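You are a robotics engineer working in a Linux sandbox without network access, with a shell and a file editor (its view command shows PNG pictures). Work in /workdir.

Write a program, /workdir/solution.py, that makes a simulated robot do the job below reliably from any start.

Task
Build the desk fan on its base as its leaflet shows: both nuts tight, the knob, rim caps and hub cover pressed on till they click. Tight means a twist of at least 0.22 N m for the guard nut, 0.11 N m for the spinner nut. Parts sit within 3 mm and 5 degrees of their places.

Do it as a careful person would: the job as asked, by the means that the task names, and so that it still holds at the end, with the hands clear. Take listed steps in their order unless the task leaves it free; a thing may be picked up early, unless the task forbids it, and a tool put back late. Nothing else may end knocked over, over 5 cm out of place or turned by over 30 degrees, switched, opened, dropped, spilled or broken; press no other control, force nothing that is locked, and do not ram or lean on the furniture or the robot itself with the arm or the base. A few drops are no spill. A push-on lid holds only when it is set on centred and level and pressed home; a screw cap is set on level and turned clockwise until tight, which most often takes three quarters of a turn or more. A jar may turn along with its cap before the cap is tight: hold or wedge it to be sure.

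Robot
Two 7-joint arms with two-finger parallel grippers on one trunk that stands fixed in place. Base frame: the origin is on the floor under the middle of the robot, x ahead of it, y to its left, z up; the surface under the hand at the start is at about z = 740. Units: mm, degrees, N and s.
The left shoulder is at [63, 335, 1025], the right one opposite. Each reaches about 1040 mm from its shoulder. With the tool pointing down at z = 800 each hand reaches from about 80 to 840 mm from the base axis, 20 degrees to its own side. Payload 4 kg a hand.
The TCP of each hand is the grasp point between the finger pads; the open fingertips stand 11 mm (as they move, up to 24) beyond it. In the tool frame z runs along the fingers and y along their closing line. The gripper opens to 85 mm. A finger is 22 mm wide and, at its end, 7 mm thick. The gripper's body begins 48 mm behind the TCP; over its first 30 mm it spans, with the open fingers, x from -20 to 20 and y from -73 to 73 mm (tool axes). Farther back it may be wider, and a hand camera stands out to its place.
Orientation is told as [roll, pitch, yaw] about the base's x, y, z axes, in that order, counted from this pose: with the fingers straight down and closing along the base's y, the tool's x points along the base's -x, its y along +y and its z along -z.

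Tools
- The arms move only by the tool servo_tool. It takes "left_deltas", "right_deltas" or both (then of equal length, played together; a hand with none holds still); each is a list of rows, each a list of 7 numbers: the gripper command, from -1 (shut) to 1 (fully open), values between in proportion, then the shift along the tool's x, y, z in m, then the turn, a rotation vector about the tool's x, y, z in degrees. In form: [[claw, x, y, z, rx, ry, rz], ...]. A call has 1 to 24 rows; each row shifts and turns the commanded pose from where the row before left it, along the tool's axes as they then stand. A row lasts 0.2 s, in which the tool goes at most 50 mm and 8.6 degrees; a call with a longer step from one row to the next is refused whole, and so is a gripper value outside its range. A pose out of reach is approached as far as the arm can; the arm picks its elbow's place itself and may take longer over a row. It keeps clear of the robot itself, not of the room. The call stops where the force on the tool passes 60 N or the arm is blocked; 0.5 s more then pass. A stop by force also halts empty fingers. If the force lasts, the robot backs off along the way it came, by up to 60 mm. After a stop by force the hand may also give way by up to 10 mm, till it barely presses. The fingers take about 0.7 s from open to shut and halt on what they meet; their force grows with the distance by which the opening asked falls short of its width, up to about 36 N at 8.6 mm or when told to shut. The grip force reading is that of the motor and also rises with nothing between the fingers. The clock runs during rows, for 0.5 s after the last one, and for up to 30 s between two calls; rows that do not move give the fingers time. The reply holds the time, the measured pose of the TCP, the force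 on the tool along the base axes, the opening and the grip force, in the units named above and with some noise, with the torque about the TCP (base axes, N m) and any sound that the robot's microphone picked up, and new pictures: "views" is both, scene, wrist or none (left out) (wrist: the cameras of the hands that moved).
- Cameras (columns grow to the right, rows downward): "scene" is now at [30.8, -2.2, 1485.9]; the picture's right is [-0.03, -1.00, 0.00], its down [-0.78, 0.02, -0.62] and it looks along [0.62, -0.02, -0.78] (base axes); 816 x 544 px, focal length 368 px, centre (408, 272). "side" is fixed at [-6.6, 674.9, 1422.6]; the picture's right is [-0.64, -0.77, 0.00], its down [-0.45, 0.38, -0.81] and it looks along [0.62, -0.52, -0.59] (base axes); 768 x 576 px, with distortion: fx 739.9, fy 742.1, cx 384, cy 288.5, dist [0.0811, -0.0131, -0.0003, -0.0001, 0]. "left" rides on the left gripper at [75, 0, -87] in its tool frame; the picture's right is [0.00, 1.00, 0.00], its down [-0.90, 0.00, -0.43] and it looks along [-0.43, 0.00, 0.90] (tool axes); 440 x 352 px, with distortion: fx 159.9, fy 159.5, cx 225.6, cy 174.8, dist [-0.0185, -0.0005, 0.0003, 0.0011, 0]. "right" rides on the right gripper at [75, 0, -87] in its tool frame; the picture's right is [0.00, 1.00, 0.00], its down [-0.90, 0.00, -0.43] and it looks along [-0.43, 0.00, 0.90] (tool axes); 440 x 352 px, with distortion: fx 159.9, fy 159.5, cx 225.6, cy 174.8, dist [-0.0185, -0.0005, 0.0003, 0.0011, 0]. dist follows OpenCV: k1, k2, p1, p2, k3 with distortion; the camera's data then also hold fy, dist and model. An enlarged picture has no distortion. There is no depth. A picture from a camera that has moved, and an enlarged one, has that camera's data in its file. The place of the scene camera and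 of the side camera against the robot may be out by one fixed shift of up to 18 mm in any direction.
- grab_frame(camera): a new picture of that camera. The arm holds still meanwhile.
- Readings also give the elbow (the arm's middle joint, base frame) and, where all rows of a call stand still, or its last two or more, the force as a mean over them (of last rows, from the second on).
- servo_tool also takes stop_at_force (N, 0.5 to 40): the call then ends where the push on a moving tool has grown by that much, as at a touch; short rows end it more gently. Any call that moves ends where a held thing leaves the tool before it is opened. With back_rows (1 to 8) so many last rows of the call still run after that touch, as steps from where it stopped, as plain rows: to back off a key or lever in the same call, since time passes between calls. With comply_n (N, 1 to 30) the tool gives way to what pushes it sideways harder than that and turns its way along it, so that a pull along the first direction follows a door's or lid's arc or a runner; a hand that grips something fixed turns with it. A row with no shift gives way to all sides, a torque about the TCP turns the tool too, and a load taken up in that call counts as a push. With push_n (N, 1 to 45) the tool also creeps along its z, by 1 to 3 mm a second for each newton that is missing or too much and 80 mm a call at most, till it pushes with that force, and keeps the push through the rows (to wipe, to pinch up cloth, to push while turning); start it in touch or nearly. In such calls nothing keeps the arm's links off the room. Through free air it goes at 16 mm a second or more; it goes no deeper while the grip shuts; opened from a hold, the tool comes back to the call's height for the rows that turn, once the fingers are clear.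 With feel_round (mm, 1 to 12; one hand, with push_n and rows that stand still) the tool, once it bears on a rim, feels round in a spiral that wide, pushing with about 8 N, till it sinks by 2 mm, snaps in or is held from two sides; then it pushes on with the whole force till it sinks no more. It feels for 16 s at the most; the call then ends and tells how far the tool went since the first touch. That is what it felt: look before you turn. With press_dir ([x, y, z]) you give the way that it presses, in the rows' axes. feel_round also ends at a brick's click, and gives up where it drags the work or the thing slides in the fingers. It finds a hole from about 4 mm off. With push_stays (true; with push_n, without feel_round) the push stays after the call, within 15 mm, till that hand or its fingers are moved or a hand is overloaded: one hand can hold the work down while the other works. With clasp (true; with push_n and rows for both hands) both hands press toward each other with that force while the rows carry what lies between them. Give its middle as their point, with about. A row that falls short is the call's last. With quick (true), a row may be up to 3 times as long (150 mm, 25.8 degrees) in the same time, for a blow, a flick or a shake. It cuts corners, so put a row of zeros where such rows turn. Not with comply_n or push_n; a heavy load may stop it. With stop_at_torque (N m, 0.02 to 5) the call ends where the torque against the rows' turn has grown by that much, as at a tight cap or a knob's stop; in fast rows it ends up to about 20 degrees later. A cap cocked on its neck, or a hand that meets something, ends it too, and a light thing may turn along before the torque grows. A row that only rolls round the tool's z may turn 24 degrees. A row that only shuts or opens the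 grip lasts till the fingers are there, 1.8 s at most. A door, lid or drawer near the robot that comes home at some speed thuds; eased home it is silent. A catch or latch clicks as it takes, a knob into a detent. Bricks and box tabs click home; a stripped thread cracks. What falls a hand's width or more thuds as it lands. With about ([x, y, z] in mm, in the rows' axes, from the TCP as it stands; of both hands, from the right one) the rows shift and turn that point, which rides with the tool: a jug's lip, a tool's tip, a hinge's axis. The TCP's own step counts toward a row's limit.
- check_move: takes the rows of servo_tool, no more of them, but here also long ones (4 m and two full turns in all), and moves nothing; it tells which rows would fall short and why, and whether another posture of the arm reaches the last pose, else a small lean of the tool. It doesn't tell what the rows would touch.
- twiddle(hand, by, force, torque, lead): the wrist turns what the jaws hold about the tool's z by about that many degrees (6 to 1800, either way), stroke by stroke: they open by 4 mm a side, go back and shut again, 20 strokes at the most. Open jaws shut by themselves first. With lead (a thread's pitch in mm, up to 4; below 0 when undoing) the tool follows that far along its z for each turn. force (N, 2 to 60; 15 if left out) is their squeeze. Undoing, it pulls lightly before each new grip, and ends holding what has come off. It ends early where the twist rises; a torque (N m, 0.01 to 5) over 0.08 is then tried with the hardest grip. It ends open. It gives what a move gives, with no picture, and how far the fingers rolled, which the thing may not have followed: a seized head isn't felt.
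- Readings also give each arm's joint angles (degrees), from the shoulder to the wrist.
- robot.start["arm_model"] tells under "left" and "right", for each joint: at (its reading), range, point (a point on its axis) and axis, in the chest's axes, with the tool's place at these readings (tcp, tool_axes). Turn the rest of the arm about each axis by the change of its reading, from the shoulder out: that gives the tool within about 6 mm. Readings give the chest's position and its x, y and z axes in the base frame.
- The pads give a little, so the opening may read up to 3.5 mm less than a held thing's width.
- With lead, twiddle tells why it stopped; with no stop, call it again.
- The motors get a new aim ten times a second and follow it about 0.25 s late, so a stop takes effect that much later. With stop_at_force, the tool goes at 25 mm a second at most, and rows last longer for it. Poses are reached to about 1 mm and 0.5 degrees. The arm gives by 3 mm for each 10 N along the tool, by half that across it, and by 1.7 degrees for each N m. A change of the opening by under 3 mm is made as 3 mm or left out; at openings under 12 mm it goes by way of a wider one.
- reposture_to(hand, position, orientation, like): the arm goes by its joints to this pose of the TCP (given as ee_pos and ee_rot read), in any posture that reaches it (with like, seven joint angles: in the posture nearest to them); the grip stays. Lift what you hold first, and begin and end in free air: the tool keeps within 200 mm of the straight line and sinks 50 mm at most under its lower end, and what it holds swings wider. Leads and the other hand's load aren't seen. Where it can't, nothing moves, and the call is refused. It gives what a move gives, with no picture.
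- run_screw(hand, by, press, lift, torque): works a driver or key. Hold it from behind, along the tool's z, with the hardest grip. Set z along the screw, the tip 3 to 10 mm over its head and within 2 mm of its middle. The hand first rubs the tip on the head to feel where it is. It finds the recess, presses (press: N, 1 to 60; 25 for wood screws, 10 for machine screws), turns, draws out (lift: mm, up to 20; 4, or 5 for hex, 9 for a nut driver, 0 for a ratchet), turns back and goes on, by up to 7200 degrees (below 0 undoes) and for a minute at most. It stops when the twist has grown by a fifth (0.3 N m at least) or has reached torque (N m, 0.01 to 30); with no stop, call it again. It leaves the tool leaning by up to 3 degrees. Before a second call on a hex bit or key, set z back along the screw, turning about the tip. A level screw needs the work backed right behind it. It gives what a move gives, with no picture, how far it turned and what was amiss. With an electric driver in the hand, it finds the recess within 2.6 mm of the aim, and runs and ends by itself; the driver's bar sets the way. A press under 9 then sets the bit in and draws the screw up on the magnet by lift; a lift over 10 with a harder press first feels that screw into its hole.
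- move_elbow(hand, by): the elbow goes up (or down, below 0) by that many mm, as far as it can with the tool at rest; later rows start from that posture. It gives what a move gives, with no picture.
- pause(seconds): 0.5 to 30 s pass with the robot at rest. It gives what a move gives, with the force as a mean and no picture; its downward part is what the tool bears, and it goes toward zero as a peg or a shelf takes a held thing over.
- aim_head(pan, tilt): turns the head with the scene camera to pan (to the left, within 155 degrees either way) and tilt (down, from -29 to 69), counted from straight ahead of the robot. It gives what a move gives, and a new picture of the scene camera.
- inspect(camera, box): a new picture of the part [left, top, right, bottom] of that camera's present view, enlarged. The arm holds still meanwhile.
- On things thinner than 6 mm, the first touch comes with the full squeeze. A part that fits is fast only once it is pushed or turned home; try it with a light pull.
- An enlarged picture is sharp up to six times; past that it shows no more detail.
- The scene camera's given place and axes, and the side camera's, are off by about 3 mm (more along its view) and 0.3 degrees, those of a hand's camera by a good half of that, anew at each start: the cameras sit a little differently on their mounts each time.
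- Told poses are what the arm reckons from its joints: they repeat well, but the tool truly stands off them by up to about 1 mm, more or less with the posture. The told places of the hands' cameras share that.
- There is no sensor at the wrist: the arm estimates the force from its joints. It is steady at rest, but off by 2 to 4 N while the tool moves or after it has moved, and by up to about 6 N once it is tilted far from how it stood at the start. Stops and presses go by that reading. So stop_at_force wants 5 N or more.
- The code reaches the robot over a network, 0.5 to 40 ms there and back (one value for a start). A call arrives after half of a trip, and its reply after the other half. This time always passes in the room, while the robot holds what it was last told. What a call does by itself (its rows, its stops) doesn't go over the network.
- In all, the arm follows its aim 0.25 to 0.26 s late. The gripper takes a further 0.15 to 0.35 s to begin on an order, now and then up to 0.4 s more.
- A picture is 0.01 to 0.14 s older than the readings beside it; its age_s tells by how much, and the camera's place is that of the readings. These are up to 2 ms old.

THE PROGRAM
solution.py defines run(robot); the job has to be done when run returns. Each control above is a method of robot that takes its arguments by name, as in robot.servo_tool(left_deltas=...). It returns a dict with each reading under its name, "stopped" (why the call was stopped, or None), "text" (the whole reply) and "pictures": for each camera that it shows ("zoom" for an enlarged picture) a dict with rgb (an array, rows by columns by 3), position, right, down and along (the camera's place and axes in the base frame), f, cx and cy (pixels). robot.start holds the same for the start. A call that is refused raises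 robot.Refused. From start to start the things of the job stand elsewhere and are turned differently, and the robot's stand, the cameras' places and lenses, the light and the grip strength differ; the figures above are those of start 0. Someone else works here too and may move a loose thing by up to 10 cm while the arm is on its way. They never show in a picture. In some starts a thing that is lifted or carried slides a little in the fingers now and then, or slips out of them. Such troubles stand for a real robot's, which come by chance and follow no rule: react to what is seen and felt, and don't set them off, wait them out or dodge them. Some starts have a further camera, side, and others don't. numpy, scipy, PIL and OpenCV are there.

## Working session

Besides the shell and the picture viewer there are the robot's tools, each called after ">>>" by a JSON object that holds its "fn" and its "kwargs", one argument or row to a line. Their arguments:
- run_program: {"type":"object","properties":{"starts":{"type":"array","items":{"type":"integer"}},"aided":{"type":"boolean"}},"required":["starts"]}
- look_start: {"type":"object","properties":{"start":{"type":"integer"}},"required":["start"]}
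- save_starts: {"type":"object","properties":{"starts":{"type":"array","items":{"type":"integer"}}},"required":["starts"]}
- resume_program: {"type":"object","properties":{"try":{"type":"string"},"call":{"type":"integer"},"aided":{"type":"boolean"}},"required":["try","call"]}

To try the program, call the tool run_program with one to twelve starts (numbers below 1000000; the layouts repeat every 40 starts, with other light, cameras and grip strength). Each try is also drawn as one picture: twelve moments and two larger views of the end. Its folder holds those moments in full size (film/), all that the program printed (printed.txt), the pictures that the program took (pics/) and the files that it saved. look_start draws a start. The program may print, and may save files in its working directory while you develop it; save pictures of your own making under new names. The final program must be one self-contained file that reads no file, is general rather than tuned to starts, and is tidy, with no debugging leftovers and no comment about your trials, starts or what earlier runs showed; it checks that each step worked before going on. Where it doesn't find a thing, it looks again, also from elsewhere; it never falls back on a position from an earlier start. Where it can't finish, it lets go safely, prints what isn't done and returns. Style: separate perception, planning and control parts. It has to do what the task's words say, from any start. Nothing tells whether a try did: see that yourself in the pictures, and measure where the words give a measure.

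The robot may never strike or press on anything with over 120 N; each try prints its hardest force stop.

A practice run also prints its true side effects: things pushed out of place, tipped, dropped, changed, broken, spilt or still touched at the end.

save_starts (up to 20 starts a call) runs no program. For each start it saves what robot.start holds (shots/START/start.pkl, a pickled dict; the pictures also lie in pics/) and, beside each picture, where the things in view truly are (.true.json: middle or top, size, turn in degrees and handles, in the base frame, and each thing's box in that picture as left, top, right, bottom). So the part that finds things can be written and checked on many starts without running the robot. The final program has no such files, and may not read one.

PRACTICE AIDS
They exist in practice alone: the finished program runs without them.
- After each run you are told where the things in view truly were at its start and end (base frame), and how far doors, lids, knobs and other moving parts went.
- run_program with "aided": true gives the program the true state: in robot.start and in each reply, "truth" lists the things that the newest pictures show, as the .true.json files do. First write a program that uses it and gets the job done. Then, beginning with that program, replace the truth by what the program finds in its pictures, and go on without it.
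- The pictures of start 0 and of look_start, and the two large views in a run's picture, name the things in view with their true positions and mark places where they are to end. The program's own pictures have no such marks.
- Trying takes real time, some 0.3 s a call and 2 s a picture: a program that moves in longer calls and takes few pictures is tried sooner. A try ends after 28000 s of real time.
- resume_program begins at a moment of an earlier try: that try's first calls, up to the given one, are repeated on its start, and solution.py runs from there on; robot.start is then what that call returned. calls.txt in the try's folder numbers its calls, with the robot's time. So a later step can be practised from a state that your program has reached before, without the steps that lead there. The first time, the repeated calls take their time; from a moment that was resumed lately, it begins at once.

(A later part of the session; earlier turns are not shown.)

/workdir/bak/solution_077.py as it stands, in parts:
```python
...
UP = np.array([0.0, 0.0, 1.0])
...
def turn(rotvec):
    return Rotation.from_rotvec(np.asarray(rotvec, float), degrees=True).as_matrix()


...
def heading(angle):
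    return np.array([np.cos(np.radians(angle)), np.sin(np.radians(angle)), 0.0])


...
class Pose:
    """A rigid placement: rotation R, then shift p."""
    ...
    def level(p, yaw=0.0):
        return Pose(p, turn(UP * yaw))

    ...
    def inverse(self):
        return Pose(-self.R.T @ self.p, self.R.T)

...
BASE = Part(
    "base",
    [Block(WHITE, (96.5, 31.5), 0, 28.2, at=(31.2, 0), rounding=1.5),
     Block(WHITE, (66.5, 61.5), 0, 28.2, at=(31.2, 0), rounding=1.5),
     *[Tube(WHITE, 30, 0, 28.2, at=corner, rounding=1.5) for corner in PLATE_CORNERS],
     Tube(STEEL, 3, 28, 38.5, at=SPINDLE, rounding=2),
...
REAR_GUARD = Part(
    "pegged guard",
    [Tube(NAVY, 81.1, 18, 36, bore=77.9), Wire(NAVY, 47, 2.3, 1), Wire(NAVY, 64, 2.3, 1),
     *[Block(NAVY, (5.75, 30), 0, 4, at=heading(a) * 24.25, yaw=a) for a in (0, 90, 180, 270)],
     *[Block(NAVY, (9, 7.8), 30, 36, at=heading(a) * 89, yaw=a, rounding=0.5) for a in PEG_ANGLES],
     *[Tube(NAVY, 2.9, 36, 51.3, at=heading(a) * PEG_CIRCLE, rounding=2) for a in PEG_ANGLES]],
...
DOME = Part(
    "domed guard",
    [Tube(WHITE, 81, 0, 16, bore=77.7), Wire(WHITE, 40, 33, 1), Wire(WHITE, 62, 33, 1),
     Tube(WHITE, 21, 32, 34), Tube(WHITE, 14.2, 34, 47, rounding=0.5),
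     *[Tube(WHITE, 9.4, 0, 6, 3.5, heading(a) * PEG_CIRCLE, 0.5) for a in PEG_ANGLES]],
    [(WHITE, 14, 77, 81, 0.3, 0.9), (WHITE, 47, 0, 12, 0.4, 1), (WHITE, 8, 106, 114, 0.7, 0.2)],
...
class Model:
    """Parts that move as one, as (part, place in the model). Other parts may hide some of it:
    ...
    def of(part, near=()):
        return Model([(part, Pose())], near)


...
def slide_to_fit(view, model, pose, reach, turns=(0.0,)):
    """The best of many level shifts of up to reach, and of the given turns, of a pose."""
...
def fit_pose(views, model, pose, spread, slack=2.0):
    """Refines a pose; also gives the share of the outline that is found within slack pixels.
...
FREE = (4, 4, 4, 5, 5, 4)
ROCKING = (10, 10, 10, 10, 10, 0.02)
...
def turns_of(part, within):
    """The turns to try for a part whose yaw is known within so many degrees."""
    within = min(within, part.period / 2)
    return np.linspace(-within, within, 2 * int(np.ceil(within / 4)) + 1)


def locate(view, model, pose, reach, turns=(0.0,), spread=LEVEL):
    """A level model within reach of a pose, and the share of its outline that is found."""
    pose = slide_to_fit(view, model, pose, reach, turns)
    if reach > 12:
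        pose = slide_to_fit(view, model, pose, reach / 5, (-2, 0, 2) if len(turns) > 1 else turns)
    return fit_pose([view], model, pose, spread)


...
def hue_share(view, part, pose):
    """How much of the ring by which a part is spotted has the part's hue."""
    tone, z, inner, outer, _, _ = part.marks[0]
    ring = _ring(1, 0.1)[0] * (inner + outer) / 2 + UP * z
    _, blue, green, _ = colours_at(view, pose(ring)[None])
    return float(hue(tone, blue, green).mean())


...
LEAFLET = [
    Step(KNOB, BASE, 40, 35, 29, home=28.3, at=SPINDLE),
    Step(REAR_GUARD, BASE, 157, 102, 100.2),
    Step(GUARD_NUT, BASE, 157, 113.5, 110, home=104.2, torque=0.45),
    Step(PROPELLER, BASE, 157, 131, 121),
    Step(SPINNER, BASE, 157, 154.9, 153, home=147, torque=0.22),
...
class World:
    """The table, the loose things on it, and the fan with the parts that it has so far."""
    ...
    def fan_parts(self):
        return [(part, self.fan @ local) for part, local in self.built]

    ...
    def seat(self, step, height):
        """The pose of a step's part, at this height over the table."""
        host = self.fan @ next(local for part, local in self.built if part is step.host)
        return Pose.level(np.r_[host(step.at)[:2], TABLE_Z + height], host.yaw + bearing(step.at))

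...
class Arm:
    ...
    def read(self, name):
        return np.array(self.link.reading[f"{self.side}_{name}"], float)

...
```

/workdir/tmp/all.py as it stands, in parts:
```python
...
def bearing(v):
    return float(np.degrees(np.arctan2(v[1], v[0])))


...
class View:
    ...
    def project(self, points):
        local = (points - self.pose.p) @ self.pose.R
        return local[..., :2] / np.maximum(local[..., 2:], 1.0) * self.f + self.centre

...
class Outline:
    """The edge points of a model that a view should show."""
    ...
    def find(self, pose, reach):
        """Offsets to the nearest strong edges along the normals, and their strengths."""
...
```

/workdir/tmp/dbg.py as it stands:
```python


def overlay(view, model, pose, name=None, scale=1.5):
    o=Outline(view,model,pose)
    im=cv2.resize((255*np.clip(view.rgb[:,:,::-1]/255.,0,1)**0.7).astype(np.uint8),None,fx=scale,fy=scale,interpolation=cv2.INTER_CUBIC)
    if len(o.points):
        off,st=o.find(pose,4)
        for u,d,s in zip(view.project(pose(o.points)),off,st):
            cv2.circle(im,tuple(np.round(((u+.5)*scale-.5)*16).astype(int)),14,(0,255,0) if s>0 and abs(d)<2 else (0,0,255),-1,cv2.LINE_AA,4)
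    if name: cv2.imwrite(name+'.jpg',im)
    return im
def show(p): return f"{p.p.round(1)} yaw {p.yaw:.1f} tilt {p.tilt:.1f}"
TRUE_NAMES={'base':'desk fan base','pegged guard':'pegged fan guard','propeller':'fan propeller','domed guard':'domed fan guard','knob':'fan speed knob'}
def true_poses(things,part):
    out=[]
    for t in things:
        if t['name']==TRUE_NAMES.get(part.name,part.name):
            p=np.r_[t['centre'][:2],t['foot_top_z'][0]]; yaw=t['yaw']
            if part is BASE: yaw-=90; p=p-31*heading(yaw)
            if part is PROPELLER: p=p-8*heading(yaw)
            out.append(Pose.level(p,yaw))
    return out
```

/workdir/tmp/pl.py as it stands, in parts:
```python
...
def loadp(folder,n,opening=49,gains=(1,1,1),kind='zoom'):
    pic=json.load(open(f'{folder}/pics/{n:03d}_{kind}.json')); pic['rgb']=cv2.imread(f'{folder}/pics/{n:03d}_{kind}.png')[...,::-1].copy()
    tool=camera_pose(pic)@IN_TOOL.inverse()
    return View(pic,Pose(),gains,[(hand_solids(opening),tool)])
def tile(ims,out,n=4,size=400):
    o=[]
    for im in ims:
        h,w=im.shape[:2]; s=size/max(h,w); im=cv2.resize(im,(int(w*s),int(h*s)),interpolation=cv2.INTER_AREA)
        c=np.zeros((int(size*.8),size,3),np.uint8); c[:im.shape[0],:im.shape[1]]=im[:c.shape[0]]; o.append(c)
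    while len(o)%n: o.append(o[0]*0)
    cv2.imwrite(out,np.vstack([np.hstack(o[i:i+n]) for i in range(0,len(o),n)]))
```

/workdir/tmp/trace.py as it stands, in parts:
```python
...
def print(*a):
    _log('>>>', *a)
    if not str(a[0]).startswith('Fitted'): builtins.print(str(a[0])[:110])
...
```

```bash
cd /workdir; cat src/h_control.py; cat tmp/pl.py tmp/u2.py tmp/ps.py; cat tmp/inject2.py
```

```text
# ============================================================================
# Control: the robot's tools behind a small interface
# ============================================================================

ROW_SHIFT, ROW_TURN, ROW_ROLL, MAX_ROWS = 45.0, 8.0, 22.0, 24
GENTLY = 12.0                                    # mm a row, near things
STROKE_ROWS = 11
STROKE_FEED = STROKE_ROWS * ROW_ROLL / 360       # the threads have a pitch of 1 mm
TOUCH = 7.0


class Trouble(Exception):
    """A step did not go as it should."""


def row_motion(row):
    """The motion that a row asks for. The robot takes rows to 0.1 mm and 0.01 degrees."""
    return Pose(1000 * np.array(row[1:4]), turn(row[4:]))


class Link:
    """The robot with its newest readings, and the count of the clicks that it has heard."""

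    def __init__(self, robot):
        self.robot, self.reading, self.clicks = robot, dict(robot.start), 0

    def call(self, tool, **arguments):
        try:
            reply = getattr(self.robot, tool)(**arguments)
        except self.robot.Refused as refusal:
            raise Trouble(f"{tool} was refused: {refusal}") from None
        self.reading.update(reply)
        self.clicks += any(word in str(reply.get("heard")) for word in ("snap", "click"))
        return reply


class Camera:
    """One camera: takes enlarged pictures of places in the room."""

    def __init__(self, link, name):
        self.link, self.name = link, name
        self.whole = link.robot.start["pictures"][name]
        self.mount, self.gains = Pose(), np.ones(3)

    def pose(self):
        return camera_pose(self.whole)

    def screens(self):
        return []

    def view(self, picture):
        return View(picture, self.mount, self.gains, self.screens())

    def look(self, points=None):
        """A view that just holds these points, or all that the camera sees."""
        size = np.array(self.whole["rgb"].shape[1::-1])
        low, high = np.zeros(2), size.astype(float)
        if points is not None:
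            local = (self.pose() @ self.mount).inverse()(points)
            pixels = (local[:, :2] / np.maximum(local[:, 2:], 10) * self.whole["f"]
                      + [self.whole["cx"], self.whole["cy"]])
            pixels = np.clip(pixels, 0, size)
            span = size * np.clip((np.ptp(pixels, axis=0) / size).max(), 1 / 6, 1)
            low = np.clip((pixels.min(0) + pixels.max(0) - span) / 2, 0, size - span)
            high = low + span
        box = [int(round(v)) for v in (*low, *high)]
        return self.view(self.link.call("inspect", camera=self.name, box=box)["pictures"]["zoom"])


class HeadCamera(Camera):

    def aim(self, pan, tilt):
        self.whole = self.link.call("aim_head", pan=pan, tilt=tilt)["pictures"]["scene"]


class HandCamera(Camera):

    def __init__(self, link, arm):
        super().__init__(link, arm.side)
        self.arm = arm
        self.in_tool = arm.pose.inverse() @ camera_pose(self.whole)

    def pose(self):
        return self.arm.pose @ self.in_tool

    def screens(self):
        return [(hand_solids(self.arm.opening), self.arm.pose)]


class Arm:
    """One arm: straight moves of its tool, its gripper, and its camera."""

    def __init__(self, link, side):
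        self.link, self.side = link, side
        model = link.robot.start["arm_model"][side]
        self.reach = Reach(model, np.array(link.reading["chest position"]))
        self.wrist_sense = -np.sign(np.dot(model["axis"][6], model["tool_axes"][2]))
        self.claw, self.aim = 1.0, self.pose
        self.held, self.grasp = None, None
        self.camera = HandCamera(link, self)

    def read(self, name):
        return np.array(self.link.reading[f"{self.side}_{name}"], float)

    @property
    def pose(self):
        attitude = Rotation.from_euler("xyz", self.read("ee_rot"), degrees=True).as_matrix()
        return Pose(self.read("ee_pos"), attitude @ FINGERS_DOWN)

    @property
    def opening(self):
        return float(self.read("gripper_width"))

    @property
    def push(self):
        return float(self.read("wrist_force")[2])

    @property
    def wrist(self):
        """The last joint's angle, counted the way the tool's yaw is."""
        return float(self.wrist_sense * self.read("joint angles")[6])

    @property
    def lean(self):
        return 180 - self.aim.tilt

    @property
    def swivel(self):
        """How far the elbow has swung from the top."""
        joints = self.read("joint angles")
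        return abs(joints[2]) if joints[1] > 0 else 180.0

    @property
    def is_gripping(self):
        """Whether something keeps the fingers wider than they were told."""
        return self.opening > (self.claw + 1) * 42.5 + 2.0

    def holds(self, part):
        return abs(self.opening - part.width) < 2.0

    def _yaw_change(self, target):
        """The way round to the target's yaw that keeps the last joint within its range."""
        change = wrap(yaw_and_tilt(target)[0] - yaw_and_tilt(self.aim)[0])
        outward = self.reach.outward
        swing = wrap(bearing(outward(target.p)) - bearing(outward(self.aim.p)))
        if abs(change) < 10 and abs(swing) < 10:
            return change
        return min((change - 360, change, change + 360), key=lambda c: abs(self.wrist + c - swing))

    def rows_to(self, target, step=ROW_SHIFT):
        start = self.aim
        (yaw, tilt), (_, end_tilt) = yaw_and_tilt(start), yaw_and_tilt(target)
        change = self._yaw_change(target)
        count = int(np.ceil(max(np.linalg.norm(target.p - start.p) / step, 1e-3,
                                (abs(change) + np.linalg.norm(end_tilt - tilt)) / ROW_TURN)))
        rows, before = [], start
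        for share in np.arange(1, count + 1) / count:
            pose = Pose(start.p + share * (target.p - start.p),
                        turn(tilt + share * (end_tilt - tilt)) @ turn(UP * (yaw + share * change))
                        @ FINGERS_DOWN)
            change_in_tool = before.inverse() @ pose
            rows.append([self.claw, *np.round(change_in_tool.p / 1000, 4),
                         *np.round(rotvec_of(change_in_tool.R), 2)])
            before = before @ row_motion(rows[-1])
        return rows

    def play(self, rows, **options):
        """Runs rows; gives the reason for a stop, or None."""
        for first in range(0, len(rows), MAX_ROWS):
            batch = [[float(v) for v in row] for row in rows[first:first + MAX_ROWS]]
            reply = self.link.call("servo_tool", **{f"{self.side}_deltas": batch}, **options)
            if reply["stopped"]:
                self.aim = self.pose
                return reply["stopped"]
            for row in batch:
                self.aim = self.aim @ row_motion(row)
        return None

    def still(self, count=1):
        return [[self.claw, 0, 0, 0, 0, 0, 0]] * count

    def move(self, target, step=ROW_SHIFT):
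        """A move through free air that has to arrive, with whatever the hand holds.

        Each arrival also draws the aim toward the reading, so that the two do not drift apart.
        """
        opening = self.opening
        for _ in range(3):
            stopped = self.play(self.rows_to(target, step) + self.still())
            if stopped:
                raise Trouble(f"the {self.side} arm was stopped: {stopped}")
            if self.held and (self.opening < opening - 10 or not self.is_gripping):
                raise Trouble(f"the {self.held.name} has left the fingers")
            miss = np.r_[self.pose.p - target.p, rotvec_of(self.pose.R @ target.R.T)]
            arrived = np.linalg.norm(miss[:3]) < 1.6 and np.linalg.norm(miss[3:]) < 1.0
            self.aim = self.aim.nudged(miss * (0.4 if arrived else 0.9))
            if arrived:
                return
        if np.linalg.norm(miss[:3]) > 4 or np.linalg.norm(miss[3:]) > 2:
            raise Trouble(f"the {self.side} arm does not reach {target.p.round()}")

    def rise(self, z=TRAVEL_Z, step=ROW_SHIFT):
        if self.aim.p[2] < z - 1:
            self.move(self.reach.above(self.aim, z), step)

    def is_over(self, target):
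        return (np.linalg.norm((target.p - self.aim.p)[:2]) < 20
                and abs(self._yaw_change(target)) < 15)

    def travel(self, target):
        """Up, across over everything on the table, and down to the target."""
        if not self.is_over(target):
            self.rise()
            if self.swivel > 80 and self.lean < 2:
                self.right_elbow()
            if target.p[2] < TRAVEL_Z - 1:
                self.move(self.reach.above(target, TRAVEL_Z))
        self.move(target, GENTLY if target.p[2] < TRAVEL_Z - 1 else ROW_SHIFT)

    def right_elbow(self):
        """High up, brings the elbow back on top: swung far round, it limits the reach."""
        self.rise(REST_Z)
        like = self.reach.elbow_up(self.aim.p) + [float(self.read("joint angles")[6])]
        try:
            self.link.call("reposture_to", hand=self.side, position=self.read("ee_pos").tolist(),
                           orientation=self.read("ee_rot").tolist(), like=like)
        except Trouble:
            self.link.call("move_elbow", hand=self.side, by=200)
        self.aim = self.pose

    def park(self):
        rest = self.reach.over(np.array([400, 480 * np.sign(self.reach.shoulder[1]), 0]), REST_Z)
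        if np.linalg.norm(self.aim.p - rest.p) > 5:
            self.travel(rest)
            if self.swivel > 25:
                self.right_elbow()

    def feel(self, target, force=TOUCH, step=4.0):
        """Moves toward the target till something is touched; tells whether it was."""
        return self.play(self.rows_to(target, step), stop_at_force=force) is not None

    def lower(self, target, forces, low_enough, step=4.0):
        """Feels down to the target. Stopped above a height, it goes on with the next force."""
        for force in forces:
            touched = self.feel(target, force, step)
            if not touched or self.pose.p[2] < low_enough:
                break
        return touched

    def is_caught(self):
        """Eases off and pulls lightly: tells whether the held part is fast on something."""
        self.play(self.rows_to(self.pose.shifted(UP * 2.5), 2.5) + self.still())
        start = self.aim
        if not self.feel(start.shifted(UP * 10), 6, step=1.5):
            return False
        self.play(self.rows_to(start, 2.5))
        return True

    def pull_free(self):
        """A long, steady pull on a held part that sticks. It is let go if it does not come."""
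        start = self.aim
        for _ in range(30):
            risen = min(self.pose.p[2] - start.p[2], 10)
            self.play(self.rows_to(start.shifted(UP * (risen + 10)), 2) + self.still(15))
            if self.pose.p[2] > start.p[2] + 17:
                return
        self.play(self.rows_to(start, 2))
        self.let_go(self.held)
        raise Trouble("a part does not come off the tray")

    def _push_down(self, rows, force, **options):
        self.play(self.still(rows), push_n=force, press_dir=(-UP @ self.aim.R).tolist(), **options)
        self.aim = self.pose

    def bear_down(self, force):
        """Pushes straight down, and keeps that up while the other hand works."""
        self._push_down(8, force, push_stays=True)

    def feel_round(self):
        """With the held part on the brink of its seat, feels round till it sinks."""
        self._push_down(2, 8, feel_round=3)

    def set_opening(self, opening):
        """The opening that the fingers take with the next rows."""
        self.claw = float(np.clip(opening / 42.5 - 1, -1, 1))

    def grip(self, opening):
        self.set_opening(opening)
        self.play(self.still())

    def let_go(self, part):
        self.held = None
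        self.grip(part.width + FINGER_ROOM)

    def stroke_yaw(self):
        """The yaw from which a stroke stays in the middle of the last joint's range."""
        return yaw_and_tilt(self.aim)[0] + STROKE_ROWS * ROW_ROLL / 2 - self.wrist

    def stroke(self, width, feed):
        """A light grip turns a nut clockwise and follows it down; the open jaws turn back."""
        sinks = np.diff(np.round(np.linspace(0, feed, STROKE_ROWS + 1) / 1000, 4))
        self.set_opening(width - 3)
        rows = self.still() + [[self.claw, 0, 0, sink, 0, 0, ROW_ROLL] for sink in sinks]
        self.set_opening(width + FINGER_ROOM)
        rows += self.still() + [[self.claw, 0, 0, 0, 0, 0, -ROW_ROLL]] * STROKE_ROWS
        stopped = self.play(rows)
        if stopped:
            raise Trouble(f"the {self.side} arm was stopped: {stopped}")

    def twiddle(self, by, torque):
        """Turns a nut on with the wrist's own strokes; tells whether it came to a stop."""
        reply = self.link.call("twiddle", hand=self.side, by=by, torque=torque, lead=1.0)
        self.aim = self.pose
        self.set_opening(self.opening)
        return bool(reply["stopped"])
"""loader for the pictures of a plain run"""
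exec(open('/workdir/tmp/ol.py').read())
import json,time
IN_TOOL=Pose((75,0,-87),np.array([[0,1,0],[-0.9,0,-0.43],[-0.43,0,0.9]]).T/[1,np.hypot(.9,.43),np.hypot(.9,.43)])
def loadp(folder,n,opening=49,gains=(1,1,1),kind='zoom'):
    pic=json.load(open(f'{folder}/pics/{n:03d}_{kind}.json')); pic['rgb']=cv2.imread(f'{folder}/pics/{n:03d}_{kind}.png')[...,::-1].copy()
    tool=camera_pose(pic)@IN_TOOL.inverse()
    return View(pic,Pose(),gains,[(hand_solids(opening),tool)])
def tile(ims,out,n=4,size=400):
    o=[]
    for im in ims:
        h,w=im.shape[:2]; s=size/max(h,w); im=cv2.resize(im,(int(w*s),int(h*s)),interpolation=cv2.INTER_AREA)
        c=np.zeros((int(size*.8),size,3),np.uint8); c[:im.shape[0],:im.shape[1]]=im[:c.shape[0]]; o.append(c)
    while len(o)%n: o.append(o[0]*0)
    cv2.imwrite(out,np.vstack([np.hstack(o[i:i+n]) for i in range(0,len(o),n)]))

def resumed_job(robot, fan, done):
    st = pickle.load(open('/workdir/shots/33/start.pkl', 'rb'))
    start = dict(st); start.update({k: v for k, v in robot.start.items() if k != 'pictures'})
    start['pictures'] = {c: robot.grab_frame(camera=c)['pictures'][c] for c in ('left', 'right', 'scene')}
    class R:
        def __getattr__(s, k): return start if k == 'start' else getattr(robot, k)
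    job = Job(R()); w = job.world; _T['link'] = job.link
    for arm in job.arms: arm.set_opening(arm.opening)
    w.fan = fan
    for step in LEAFLET[:done]: w.built.append((step.part, w.fan.inverse() @ w.seat(step, step.home)))
    job.steps = job.steps[done:]
    view = job.overview(); close = job.head.look(w.fan_bounds(25))
    seen, s = locate(close, job.fan_model(), fan, 25); _log('head', show(seen), s)
    job.head.mount = job.head.mount.shifted((fan.p - seen.p) @ close.told.R)
    view = job.head.view(view.picture); w.table = Table(view); job.surveyed = True
    for arm in job.arms: job.balance_colours(arm)
    job.spot_loose(view)
    return job
def run(robot):
    job = resumed_job(robot, Pose.level((435.3, -95, 740), -4), 3)
    try:
        job.persist(lambda again: job.fit(job.steps[0], True)); print(f"Fitted the {job.steps.pop(0).part.name}.")
        job.free_hands()
    except Exception: _log(traceback.format_exc()); print('FAILED')
import sys,cv2,numpy as np
def sheet(fs,out,n=4,size=400):
    ims=[]
    for f in fs:
        im=cv2.imread(f); h,w=im.shape[:2]; s=size/max(h,w)
        im=cv2.resize(im,(int(w*s),int(h*s)),interpolation=cv2.INTER_AREA); c=np.zeros((int(size*.8),size,3),np.uint8); c[:im.shape[0],:im.shape[1]]=im[:c.shape[0]]
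        cv2.putText(c,f.split('/')[-1],(4,16),0,0.5,(0,0,255),1); ims.append(c)
    while len(ims)%n: ims.append(ims[0]*0)
    cv2.imwrite(out,np.vstack([np.hstack(ims[i:i+n]) for i in range(0,len(ims),n)]))
sheet(sys.argv[2:],sys.argv[1])

# ---- repeated emulated slips of one big part (development only)
_I = dict(rows=None, count=0, rng=None, part=None, shots=0)
_init0 = Job.__init__
def _init(self, robot):
    _init0(self, robot)
    seed = int(abs(robot.start['left_ee_pos'][0]) * 10) + int(robot.start['pictures']['scene']['rgb'].sum() % 1000) + SALT
    _I['rng'] = np.random.default_rng(seed); _I['part'] = WHICH[seed % len(WHICH)]
    nut = Step(GUARD_NUT, BASE, 157, 113.5, 110)
    self.steps = [LEAFLET[1], nut, LEAFLET[3], LEAFLET[5]]
    self.steps += [s for s in LEAFLET if s.part not in (REAR_GUARD, GUARD_NUT, PROPELLER, DOME)]
Job.__init__ = _init
_take0 = Job.take
def _take(self, arm, thing, *a):
    _take0(self, arm, thing, *a); _I['rows'] = None
    if thing.part is _I['part'] and _I['count'] < DROPS and self.world.stands_level(thing):
        _I['rows'] = int(_I['rng'].integers(8, 24))
Job.take = _take
_play1 = Arm.play
def _play2(self, rows, **o):
    if not self.held or _I['rows'] is None: return _play1(self, rows, **o)
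    if o: _I['rows'] = None; return _play1(self, rows, **o)
    if len(rows) <= _I['rows']:
        _I['rows'] -= len(rows); return _play1(self, rows, **o)
    n, _I['rows'] = _I['rows'], None; _I['count'] += 1; _I['fresh'] = True
    rows = [list(r) for r in rows[:n + 3]]
    for r in rows[n:]: r[0] = min(1.0, (self.held.width + 14) / 42.5 - 1)
    _play1(self, rows + [[rows[-1][0], 0, 0, 0, 0, 0, 0]] * 3 + self.still(2))
    _log(f'DROPPED {self.held.name} at {self.pose.p.round()}')
    return 'emulated'
Arm.play = _play2
def _shot(job, cam, tag, pts=None):
    v = cam.look(pts); pic = v.picture
    pickle.dump(dict(picture={k: x for k, x in pic.items() if k != 'rgb'}, png=cv2.imencode('.jpg', pic['rgb'], [cv2.IMWRITE_JPEG_QUALITY, 96])[1], pose=(v.pose.p, v.pose.R), gains=cam.gains,
        hand=[(h.p, h.R) for _, h in v.screens], truth=job.link.reading.get('truth'), widths=[job.link.reading[k + '_gripper_width'] for k in ('left', 'right')], tools=[job.link.reading[k + '_ee_pos'] for k in ('left', 'right')]), open(tag + '.pkl', 'wb'))
_persist = Job.persist
def _persist2(self, action):
    for attempt in range(60):
        try:
            if attempt:
                self.free_hands()
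                if _I.pop('fresh', None):
                    _I['fails'] = 0; name = TRUE_NAMES[_I['part'].name]; self.head.aim(self.pan, 53); self.head.look(TABLE_CORNERS)
                    t = next((t for t in self.link.reading['truth'] if t['name'] == name), None)
                    rel = t and self.world.fan.inverse()(t['centre']).round()
                    print(f"drop {_I['count']} {_I['part'].name}: rel {rel} tilt {t and t['tilt']}")
                    if t and (t['tilt'] > 6 or t['centre'][2] > 785):
                        c = np.array(t['centre']); tag = f"d{_I['count']}"; arm = self.nearest_arm(c); arm.set_opening(85); _dump(self)
                        pts = c + 125 * np.r_[np.eye(3), -np.eye(3)]
                        _shot(self, self.head, tag + '_head', pts); _shot(self, self.head, tag + '_over', TABLE_CORNERS)
                        for roll in (0, 110, -110):
                            arm.travel(arm.reach.over(c, TRAVEL_Z + 30, roll)); _shot(self, arm.camera, f'{tag}_r{roll}', pts)
                        arm.park()
                if self.surveyed: self.survey()
            return action(attempt > 0)
        except Trouble as trouble:
            _log('>>> Trouble', trouble); _I['fails'] = _I.get('fails', 0) + 1
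            if _I['fails'] > GIVE_UP and not _I.get('fresh'): print(f'FAILED: {trouble}'); raise
Job.persist = _persist2

_pending0, _fit00 = Job.pending, Job.fit
def _fit2(self, *a):
    _I['fitting'] = True
    if self.world.built[-1][0] is _I['part']: raise Done
    return _fit00(self, *a)
class Done(Exception): pass
def run(robot):
    job = Job(robot)
    try: job.build()
    except Done: pass
    except Trouble: print('Not done')
    try: job.free_hands()
    except Trouble: pass
Job.fit = _fit2
Job.pending = lambda self: _pending0(self) if _I.get('fitting') else []
```

```bash
cd /workdir; P=runs/079_start386/pics; ls $P | grep png | head -3; ls $P | grep png | awk -F_ '$1>=245 && $1<=305' | tr '\n' ' '; python3 tmp/ps.py tmp/s386.png $P/247_zoom.png $P/248_zoom.png $P/249_zoom.png $P/255_zoom.png $P/256_zoom.png $P/258_zoom.png $P/260_zoom.png $P/262_zoom.png $P/263_zoom.png 2>&1 | tail -2; ls runs/079_start386
```

```text
000_left.png
000_right.png
000_scene.png
246_zoom.png 247_zoom.png 248_zoom.png 269_zoom.png 270_zoom.png 271_zoom.png 279_zoom.png 281_zoom.png 289_zoom.png 290_zoom.png 295_scene.png 296_zoom.png 297_zoom.png 299_zoom.png 301_zoom.png 303_zoom.png 304_zoom.png 305_zoom.png                           ^^^^^^^^
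AttributeError: 'NoneType' object has no attribute 'shape'
calls.txt
film
film.png
pics
printed.txt
solution.py
```

```bash
cd /workdir; P=runs/079_start386/pics; python3 tmp/ps.py tmp/s386.png $P/289_zoom.png $P/290_zoom.png $P/296_zoom.png $P/297_zoom.png $P/299_zoom.png $P/301_zoom.png $P/303_zoom.png $P/304_zoom.png $P/305_zoom.png $P/314_zoom.png $P/315_zoom.png $P/323_zoom.png; ls $P | grep png | awk -F_ '$1>=305 && $1<=460' | tr '\n' ' '
```

```text
305_zoom.png 306_zoom.png 308_zoom.png 309_zoom.png 310_zoom.png 312_zoom.png 313_zoom.png 314_zoom.png 317_zoom.png 318_zoom.png 319_zoom.png 320_zoom.png 321_zoom.png 322_zoom.png 324_zoom.png 327_zoom.png 328_zoom.png 329_zoom.png 331_zoom.png 332_zoom.png 333_zoom.png 334_zoom.png 335_zoom.png 337_zoom.png 338_zoom.png 341_zoom.png 342_zoom.png 343_zoom.png 347_zoom.png 352_scene.png 353_zoom.png 354_zoom.png 356_zoom.png 358_zoom.png 360_zoom.png 361_zoom.png 362_zoom.png 363_zoom.png 364_zoom.png 365_zoom.png 367_zoom.png 368_zoom.png 369_zoom.png 371_zoom.png 372_zoom.png 373_zoom.png 375_zoom.png 376_zoom.png 377_zoom.png 378_zoom.png 382_zoom.png 383_zoom.png 384_zoom.png 385_zoom.png 386_zoom.png 387_zoom.png 388_zoom.png 389_zoom.png 390_zoom.png 392_zoom.png 395_zoom.png 396_zoom.png 397_zoom.png 398_zoom.png 400_zoom.png 405_scene.png 406_zoom.png 407_zoom.png 410_zoom.png 412_zoom.png 414_zoom.png 415_zoom.png 416_zoom.png 417_zoom.png 418_zoom.png 419_zoom.png 420_zoom.png 422_zoom.png 423_zoom.png 425_zoom.png 426_zoom.png 427_zoom.png 428_zoom.png 429_zoom.png 431_zoom.png 432_zoom.png 435_zoom.png 436_zoom.png 437_zoom.png 438_zoom.png 439_zoom.png 441_zoom.png 442_zoom.png 443_zoom.png 444_zoom.png 445_zoom.png 449_zoom.png 450_zoom.png 451_zoom.png 452_zoom.png 454_zoom.png 458_scene.png 459_zoom.png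 460_zoom.png [ WARN:0@0.082] global loadsave.cpp:275 findDecoder imread_('runs/079_start386/pics/315_zoom.png'): can't open/read file: check file path/integrity
Traceback (most recent call last):
  File "/workdir/tmp/ps.py", line 10, in <module>
    sheet(sys.argv[2:],sys.argv[1])
    ~~~~~^^^^^^^^^^^^^^^^^^^^^^^^^^
  File "/workdir/tmp/ps.py", line 5, in sheet
    im=cv2.imread(f); h,w=im.shape[:2]; s=size/max(h,w)
                          ^^^^^^^^
AttributeError: 'NoneType' object has no attribute 'shape'
```

View /workdir/tmp/s386.png

```text
The path /workdir/tmp/s386.png does not exist. Please provide a valid path.
```

```bash
cd /workdir; P=runs/079_start386/pics; python3 tmp/ps.py tmp/s386.png $P/289_zoom.png $P/290_zoom.png $P/296_zoom.png $P/297_zoom.png $P/299_zoom.png $P/301_zoom.png $P/303_zoom.png $P/304_zoom.png $P/305_zoom.png $P/313_zoom.png $P/314_zoom.png $P/327_zoom.png
```

```text
(no output)
```

View /workdir/tmp/s386.png

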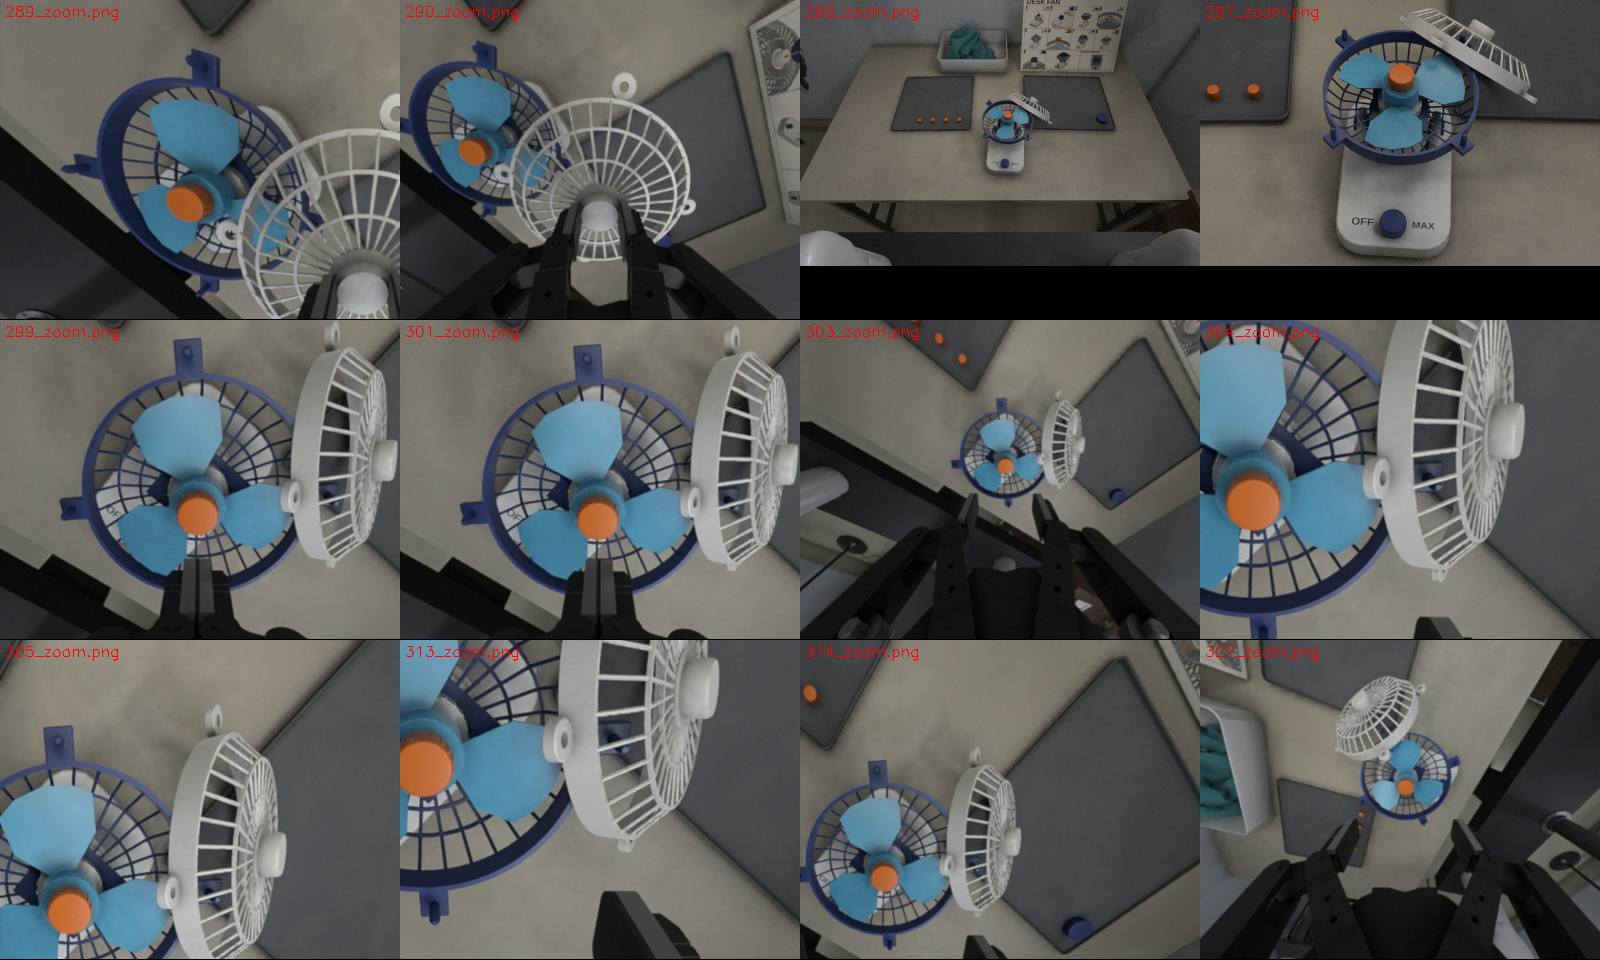

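```bash
cd /workdir; cat tmp/ol.py | head -40; cat tmp/ed.py; cat > tmp/q3.py <<'E'
exec(open('/workdir/tmp/pl.py').read())
F='/workdir/runs/079_start386'
w=World(); w.fan=Pose.level((465,-21,740),176)
for step in LEAFLET[:5]: w.built.append((step.part, w.fan.inverse() @ w.seat(step, step.home)))
PROPS={REAR_GUARD:(33,100),DOME:(85,136)}
def locate_propped(view, part, fan, near):
    model, (out, high) = Model.of(part, near), PROPS[part.upright]
    fits=[]
    for way, tilt in itertools.product(range(0,360,15),(45,62)):
        z = part.radius*np.sin(np.radians(tilt))
        middle = fan.p + heading(way)*(out+20+(high-z)/np.tan(np.radians(tilt))) + UP*z
        start = Pose(middle, turn(heading(way+90)*tilt)) @ Pose(-UP*part.height/2)
        start,s = fit_pose([view], model, slide_to_fit(view, model, start, 24), ROCKING, 4)
        fits.append((start,s,way,tilt))
    fits.sort(key=lambda f:-f[1])
    print([(round(f[1],2),f[2],f[3]) for f in fits[:6]])
    fits=[fit_pose([view], model, f[0], ROCKING) for f in fits[:8]]
    fits=[locate(view, model, start, 5, turns_of(part,45), FREE) for start,_ in sorted(fits,key=lambda f:-f[1])[:3]]
    return max(fits,key=lambda f:f[1])
for n,op in ((297,0),(301,0),(303,85),(314,85),(327,85)):
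    v=loadp(F,n,op)
    if n==297: v.screens=[]
    if n==301:
        pose,s=locate(v,Model(w.built),w.fan,10,turns_of(BASE,4)); print('fan',pose.p.round(1),round(pose.yaw,1),s)
    for part in (DOME,DOME.inverted):
        t=time.time(); p,s=locate_propped(v,part,w.fan,w.fan_parts())
        print(n,part.fallen,p(UP*23.5).round(),round(p.tilt,1),round(s,2),round(hue_share(v,part,p),2),round(time.time()-t,1),'s')
E
python3 tmp/q3.py
```

```text
"""offline loader for trace pkl files"""
import pickle,glob,sys,numpy as np,cv2
sys.path.insert(0,'/workdir/tmp')
exec(''.join(open(f).read() for f in sorted(glob.glob('/workdir/src/[a-z]_*.py')))+open('/workdir/tmp/dbg.py').read())
np.set_printoptions(suppress=True,precision=1,linewidth=200)
PARTS={q.name+t:r for q in (BASE,*SPOTTING_ORDER) for t,r in (('',q),(' lying',q.lying),(' inverted',q.inverted)) if r}
def loadv(f):
    d=pickle.load(open(f,'rb')); pic=dict(d['picture']); pic['rgb']=cv2.imdecode(d['png'],1)
    screens=[]
    for h in d['hand']:
        h=Pose(*h)
        if 'tools' in d: k=int(np.argmin([np.linalg.norm(np.array(t)-h.p) for t in d['tools']]))
        else: k=int(h.p[1]<0)
        screens.append((hand_solids(d['widths'][k]),h)); d['side']=k; d['tool']=h
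    v=View(pic,Pose(),d['gains'],screens); v.pose=Pose(*d['pose']); d['view']=v
    if 'members' in d:
        d['near']=[(PARTS[n],Pose(p,R)) for n,p,R in d['near']]
        d['model']=Model([(PARTS[n],Pose(p,R)) for n,p,R in d['members']],d['near'],[(PARTS[n],Pose(p,R)) for n,p,R in d.get('maybe',[])]); d['start']=Pose(*d['start']); d['fit']=Pose(*d['fit']); d['part']=d['model'].members[0][0]
    return d
def sub(p, a, b):
    s = open(p).read(); assert s.count(a) == 1, (p, a[:60], s.count(a)); open(p, 'w').write(s.replace(a, b))
def between(p, a, b, new):
    s = open(p).read(); assert s.count(a) == 1, (p, a, s.count(a)); i = s.index(a); j = s.index(b, i + 1) if b else len(s); open(p, 'w').write(s[:i] + new + s[j:])
A, B, C, D, E, F, G, H, Z = ('/workdir/src/' + n + '.py' for n in 'a_head b_solids c_parts d_fit e_survey f_measure g_plan h_control z_job'.split())
[(0.5, 315, 45), (0.48, 330, 62), (0.47, 300, 45), (0.46, 330, 45), (0.44, 345, 62), (0.44, 315, 62)]
297 False [ 604. -114.  792.] 44.6 0.38 0.76 5.8 s
[(0.49, 315, 62), (0.43, 330, 62), (0.36, 345, 62), (0.35, 330, 45), (0.35, 0, 45), (0.35, 315, 45)]
297 True [559. -98. 829.] 61.0 0.38 0.99 5.4 s
fan [463.8 -22.7 740. ] 176.3 0.7875
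[(0.86, 180, 45), (0.7, 195, 62), (0.6, 195, 45), (0.6, 315, 62), (0.57, 315, 45), (0.55, 300, 45)]
301 False [286. -27. 825.] 47.8 0.93 1.0 3.7 s
[(1.0, 195, 45), (0.62, 60, 45), (0.59, 180, 45), (0.56, 330, 62), (0.52, 315, 62), (0.5, 300, 62)]
301 True [595.  94. 795.] 55.5 0.62 1.0 3.4 s
[(0.86, 210, 62), (0.8, 270, 62), (0.71, 315, 62), (0.66, 285, 62), (0.64, 255, 62), (0.61, 315, 45)]
303 False [ 472. -129.  799.] 77.3 0.74 0.8 3.1 s
[(0.71, 180, 62), (0.66, 150, 45), (0.62, 180, 45), (0.6, 165, 45), (0.57, 270, 62), (0.56, 195, 45)]
303 True [335.  -9. 840.] 52.6 0.64 1.0 2.9 s
[(0.61, 150, 62), (0.59, 315, 62), (0.59, 315, 45), (0.53, 300, 62), (0.53, 300, 45), (0.51, 150, 45)]
314 False [ 565. -134.  799.] 45.1 0.53 1.0 3.3 s
[(0.73, 180, 45), (0.71, 165, 45), (0.55, 315, 62), (0.51, 150, 45), (0.48, 330, 62), (0.47, 300, 62)]
314 True [275.  -6. 812.] 43.5 0.76 1.0 3.0 s
[(0.79, 120, 62), (0.73, 315, 45), (0.69, 60, 62), (0.68, 315, 62), (0.64, 330, 62), (0.62, 330, 45)]
327 False [557. -97. 809.] 65.3 0.62 1.0 2.9 s
[(0.7, 165, 45), (0.68, 165, 62), (0.61, 180, 62), (0.58, 330, 62), (0.57, 150, 45), (0.54, 315, 62)]
327 True [352.  36. 876.] 57.4 0.72 1.0 3.0 s
```

```bash
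cd /workdir; grep -n "def " tmp/dbg.py; cat > tmp/q4.py <<'E'
exec(open('/workdir/tmp/pl.py').read())
F='/workdir/runs/079_start386'
w=World(); w.fan=Pose.level((463.8,-22.7,740),176.3)
for step in LEAFLET[:5]: w.built.append((step.part, w.fan.inverse() @ w.seat(step, step.home)))
vs=[loadp(F,n,op) for n,op in ((301,0),(303,85),(314,85),(327,85),(305,85))]
model=Model.of(DOME,w.fan_parts())
best=None
for tilt in (50,58,66):
  for spin in range(0,90,10):
    p=Pose((560,-109,838),turn(heading(318+90)*tilt)@turn(UP*spin))@Pose(-UP*23.5)
    p,s=fit_pose(vs,model,p,(10,10,10,10,10,10),4); p,s=fit_pose(vs,model,p,(10,10,10,10,10,10),2)
    if best is None or s>best[1]: best=p,s
p,s=best; print(p.p,p(UP*23.5),p.tilt,bearing(p.R[:,2]),s)
pickle.dump((p.p,p.R),open('/workdir/tmp/true386.pkl','wb'))
ims=[]
for v in vs:
    o=Outline(v,model,p); im=v.picture['rgb'][...,::-1].copy(); off,st=o.find(p,4)
    for q,a,b in zip(v.project(p(o.points)),off,st): cv2.circle(im,tuple(int(round(x)) for x in q),1,(0,255,0) if abs(a)<2 and b>0 else (0,0,255),-1)
    ims.append(im); print(len(o.points),fit_pose([v],model,p,FREE)[1])
tile(ims,'/workdir/tmp/o.png',3,600)
E
python3 tmp/q4.py
```

```text
3:def overlay(view, model, pose, name=None, scale=1.5):
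12:def show(p): return f"{p.p.round(1)} yaw {p.yaw:.1f} tilt {p.tilt:.1f}"
14:def true_poses(things,part):
[543.9 -98.1 823.5] [ 558.2 -110.3  837.6] 53.12337048080086 -40.5797655611372 0.6457855034437521
895 0.6286353467561522
272 0.7298245614035088
638 0.669826224328594
367 0.699724517906336
877 0.6431870669745958
```

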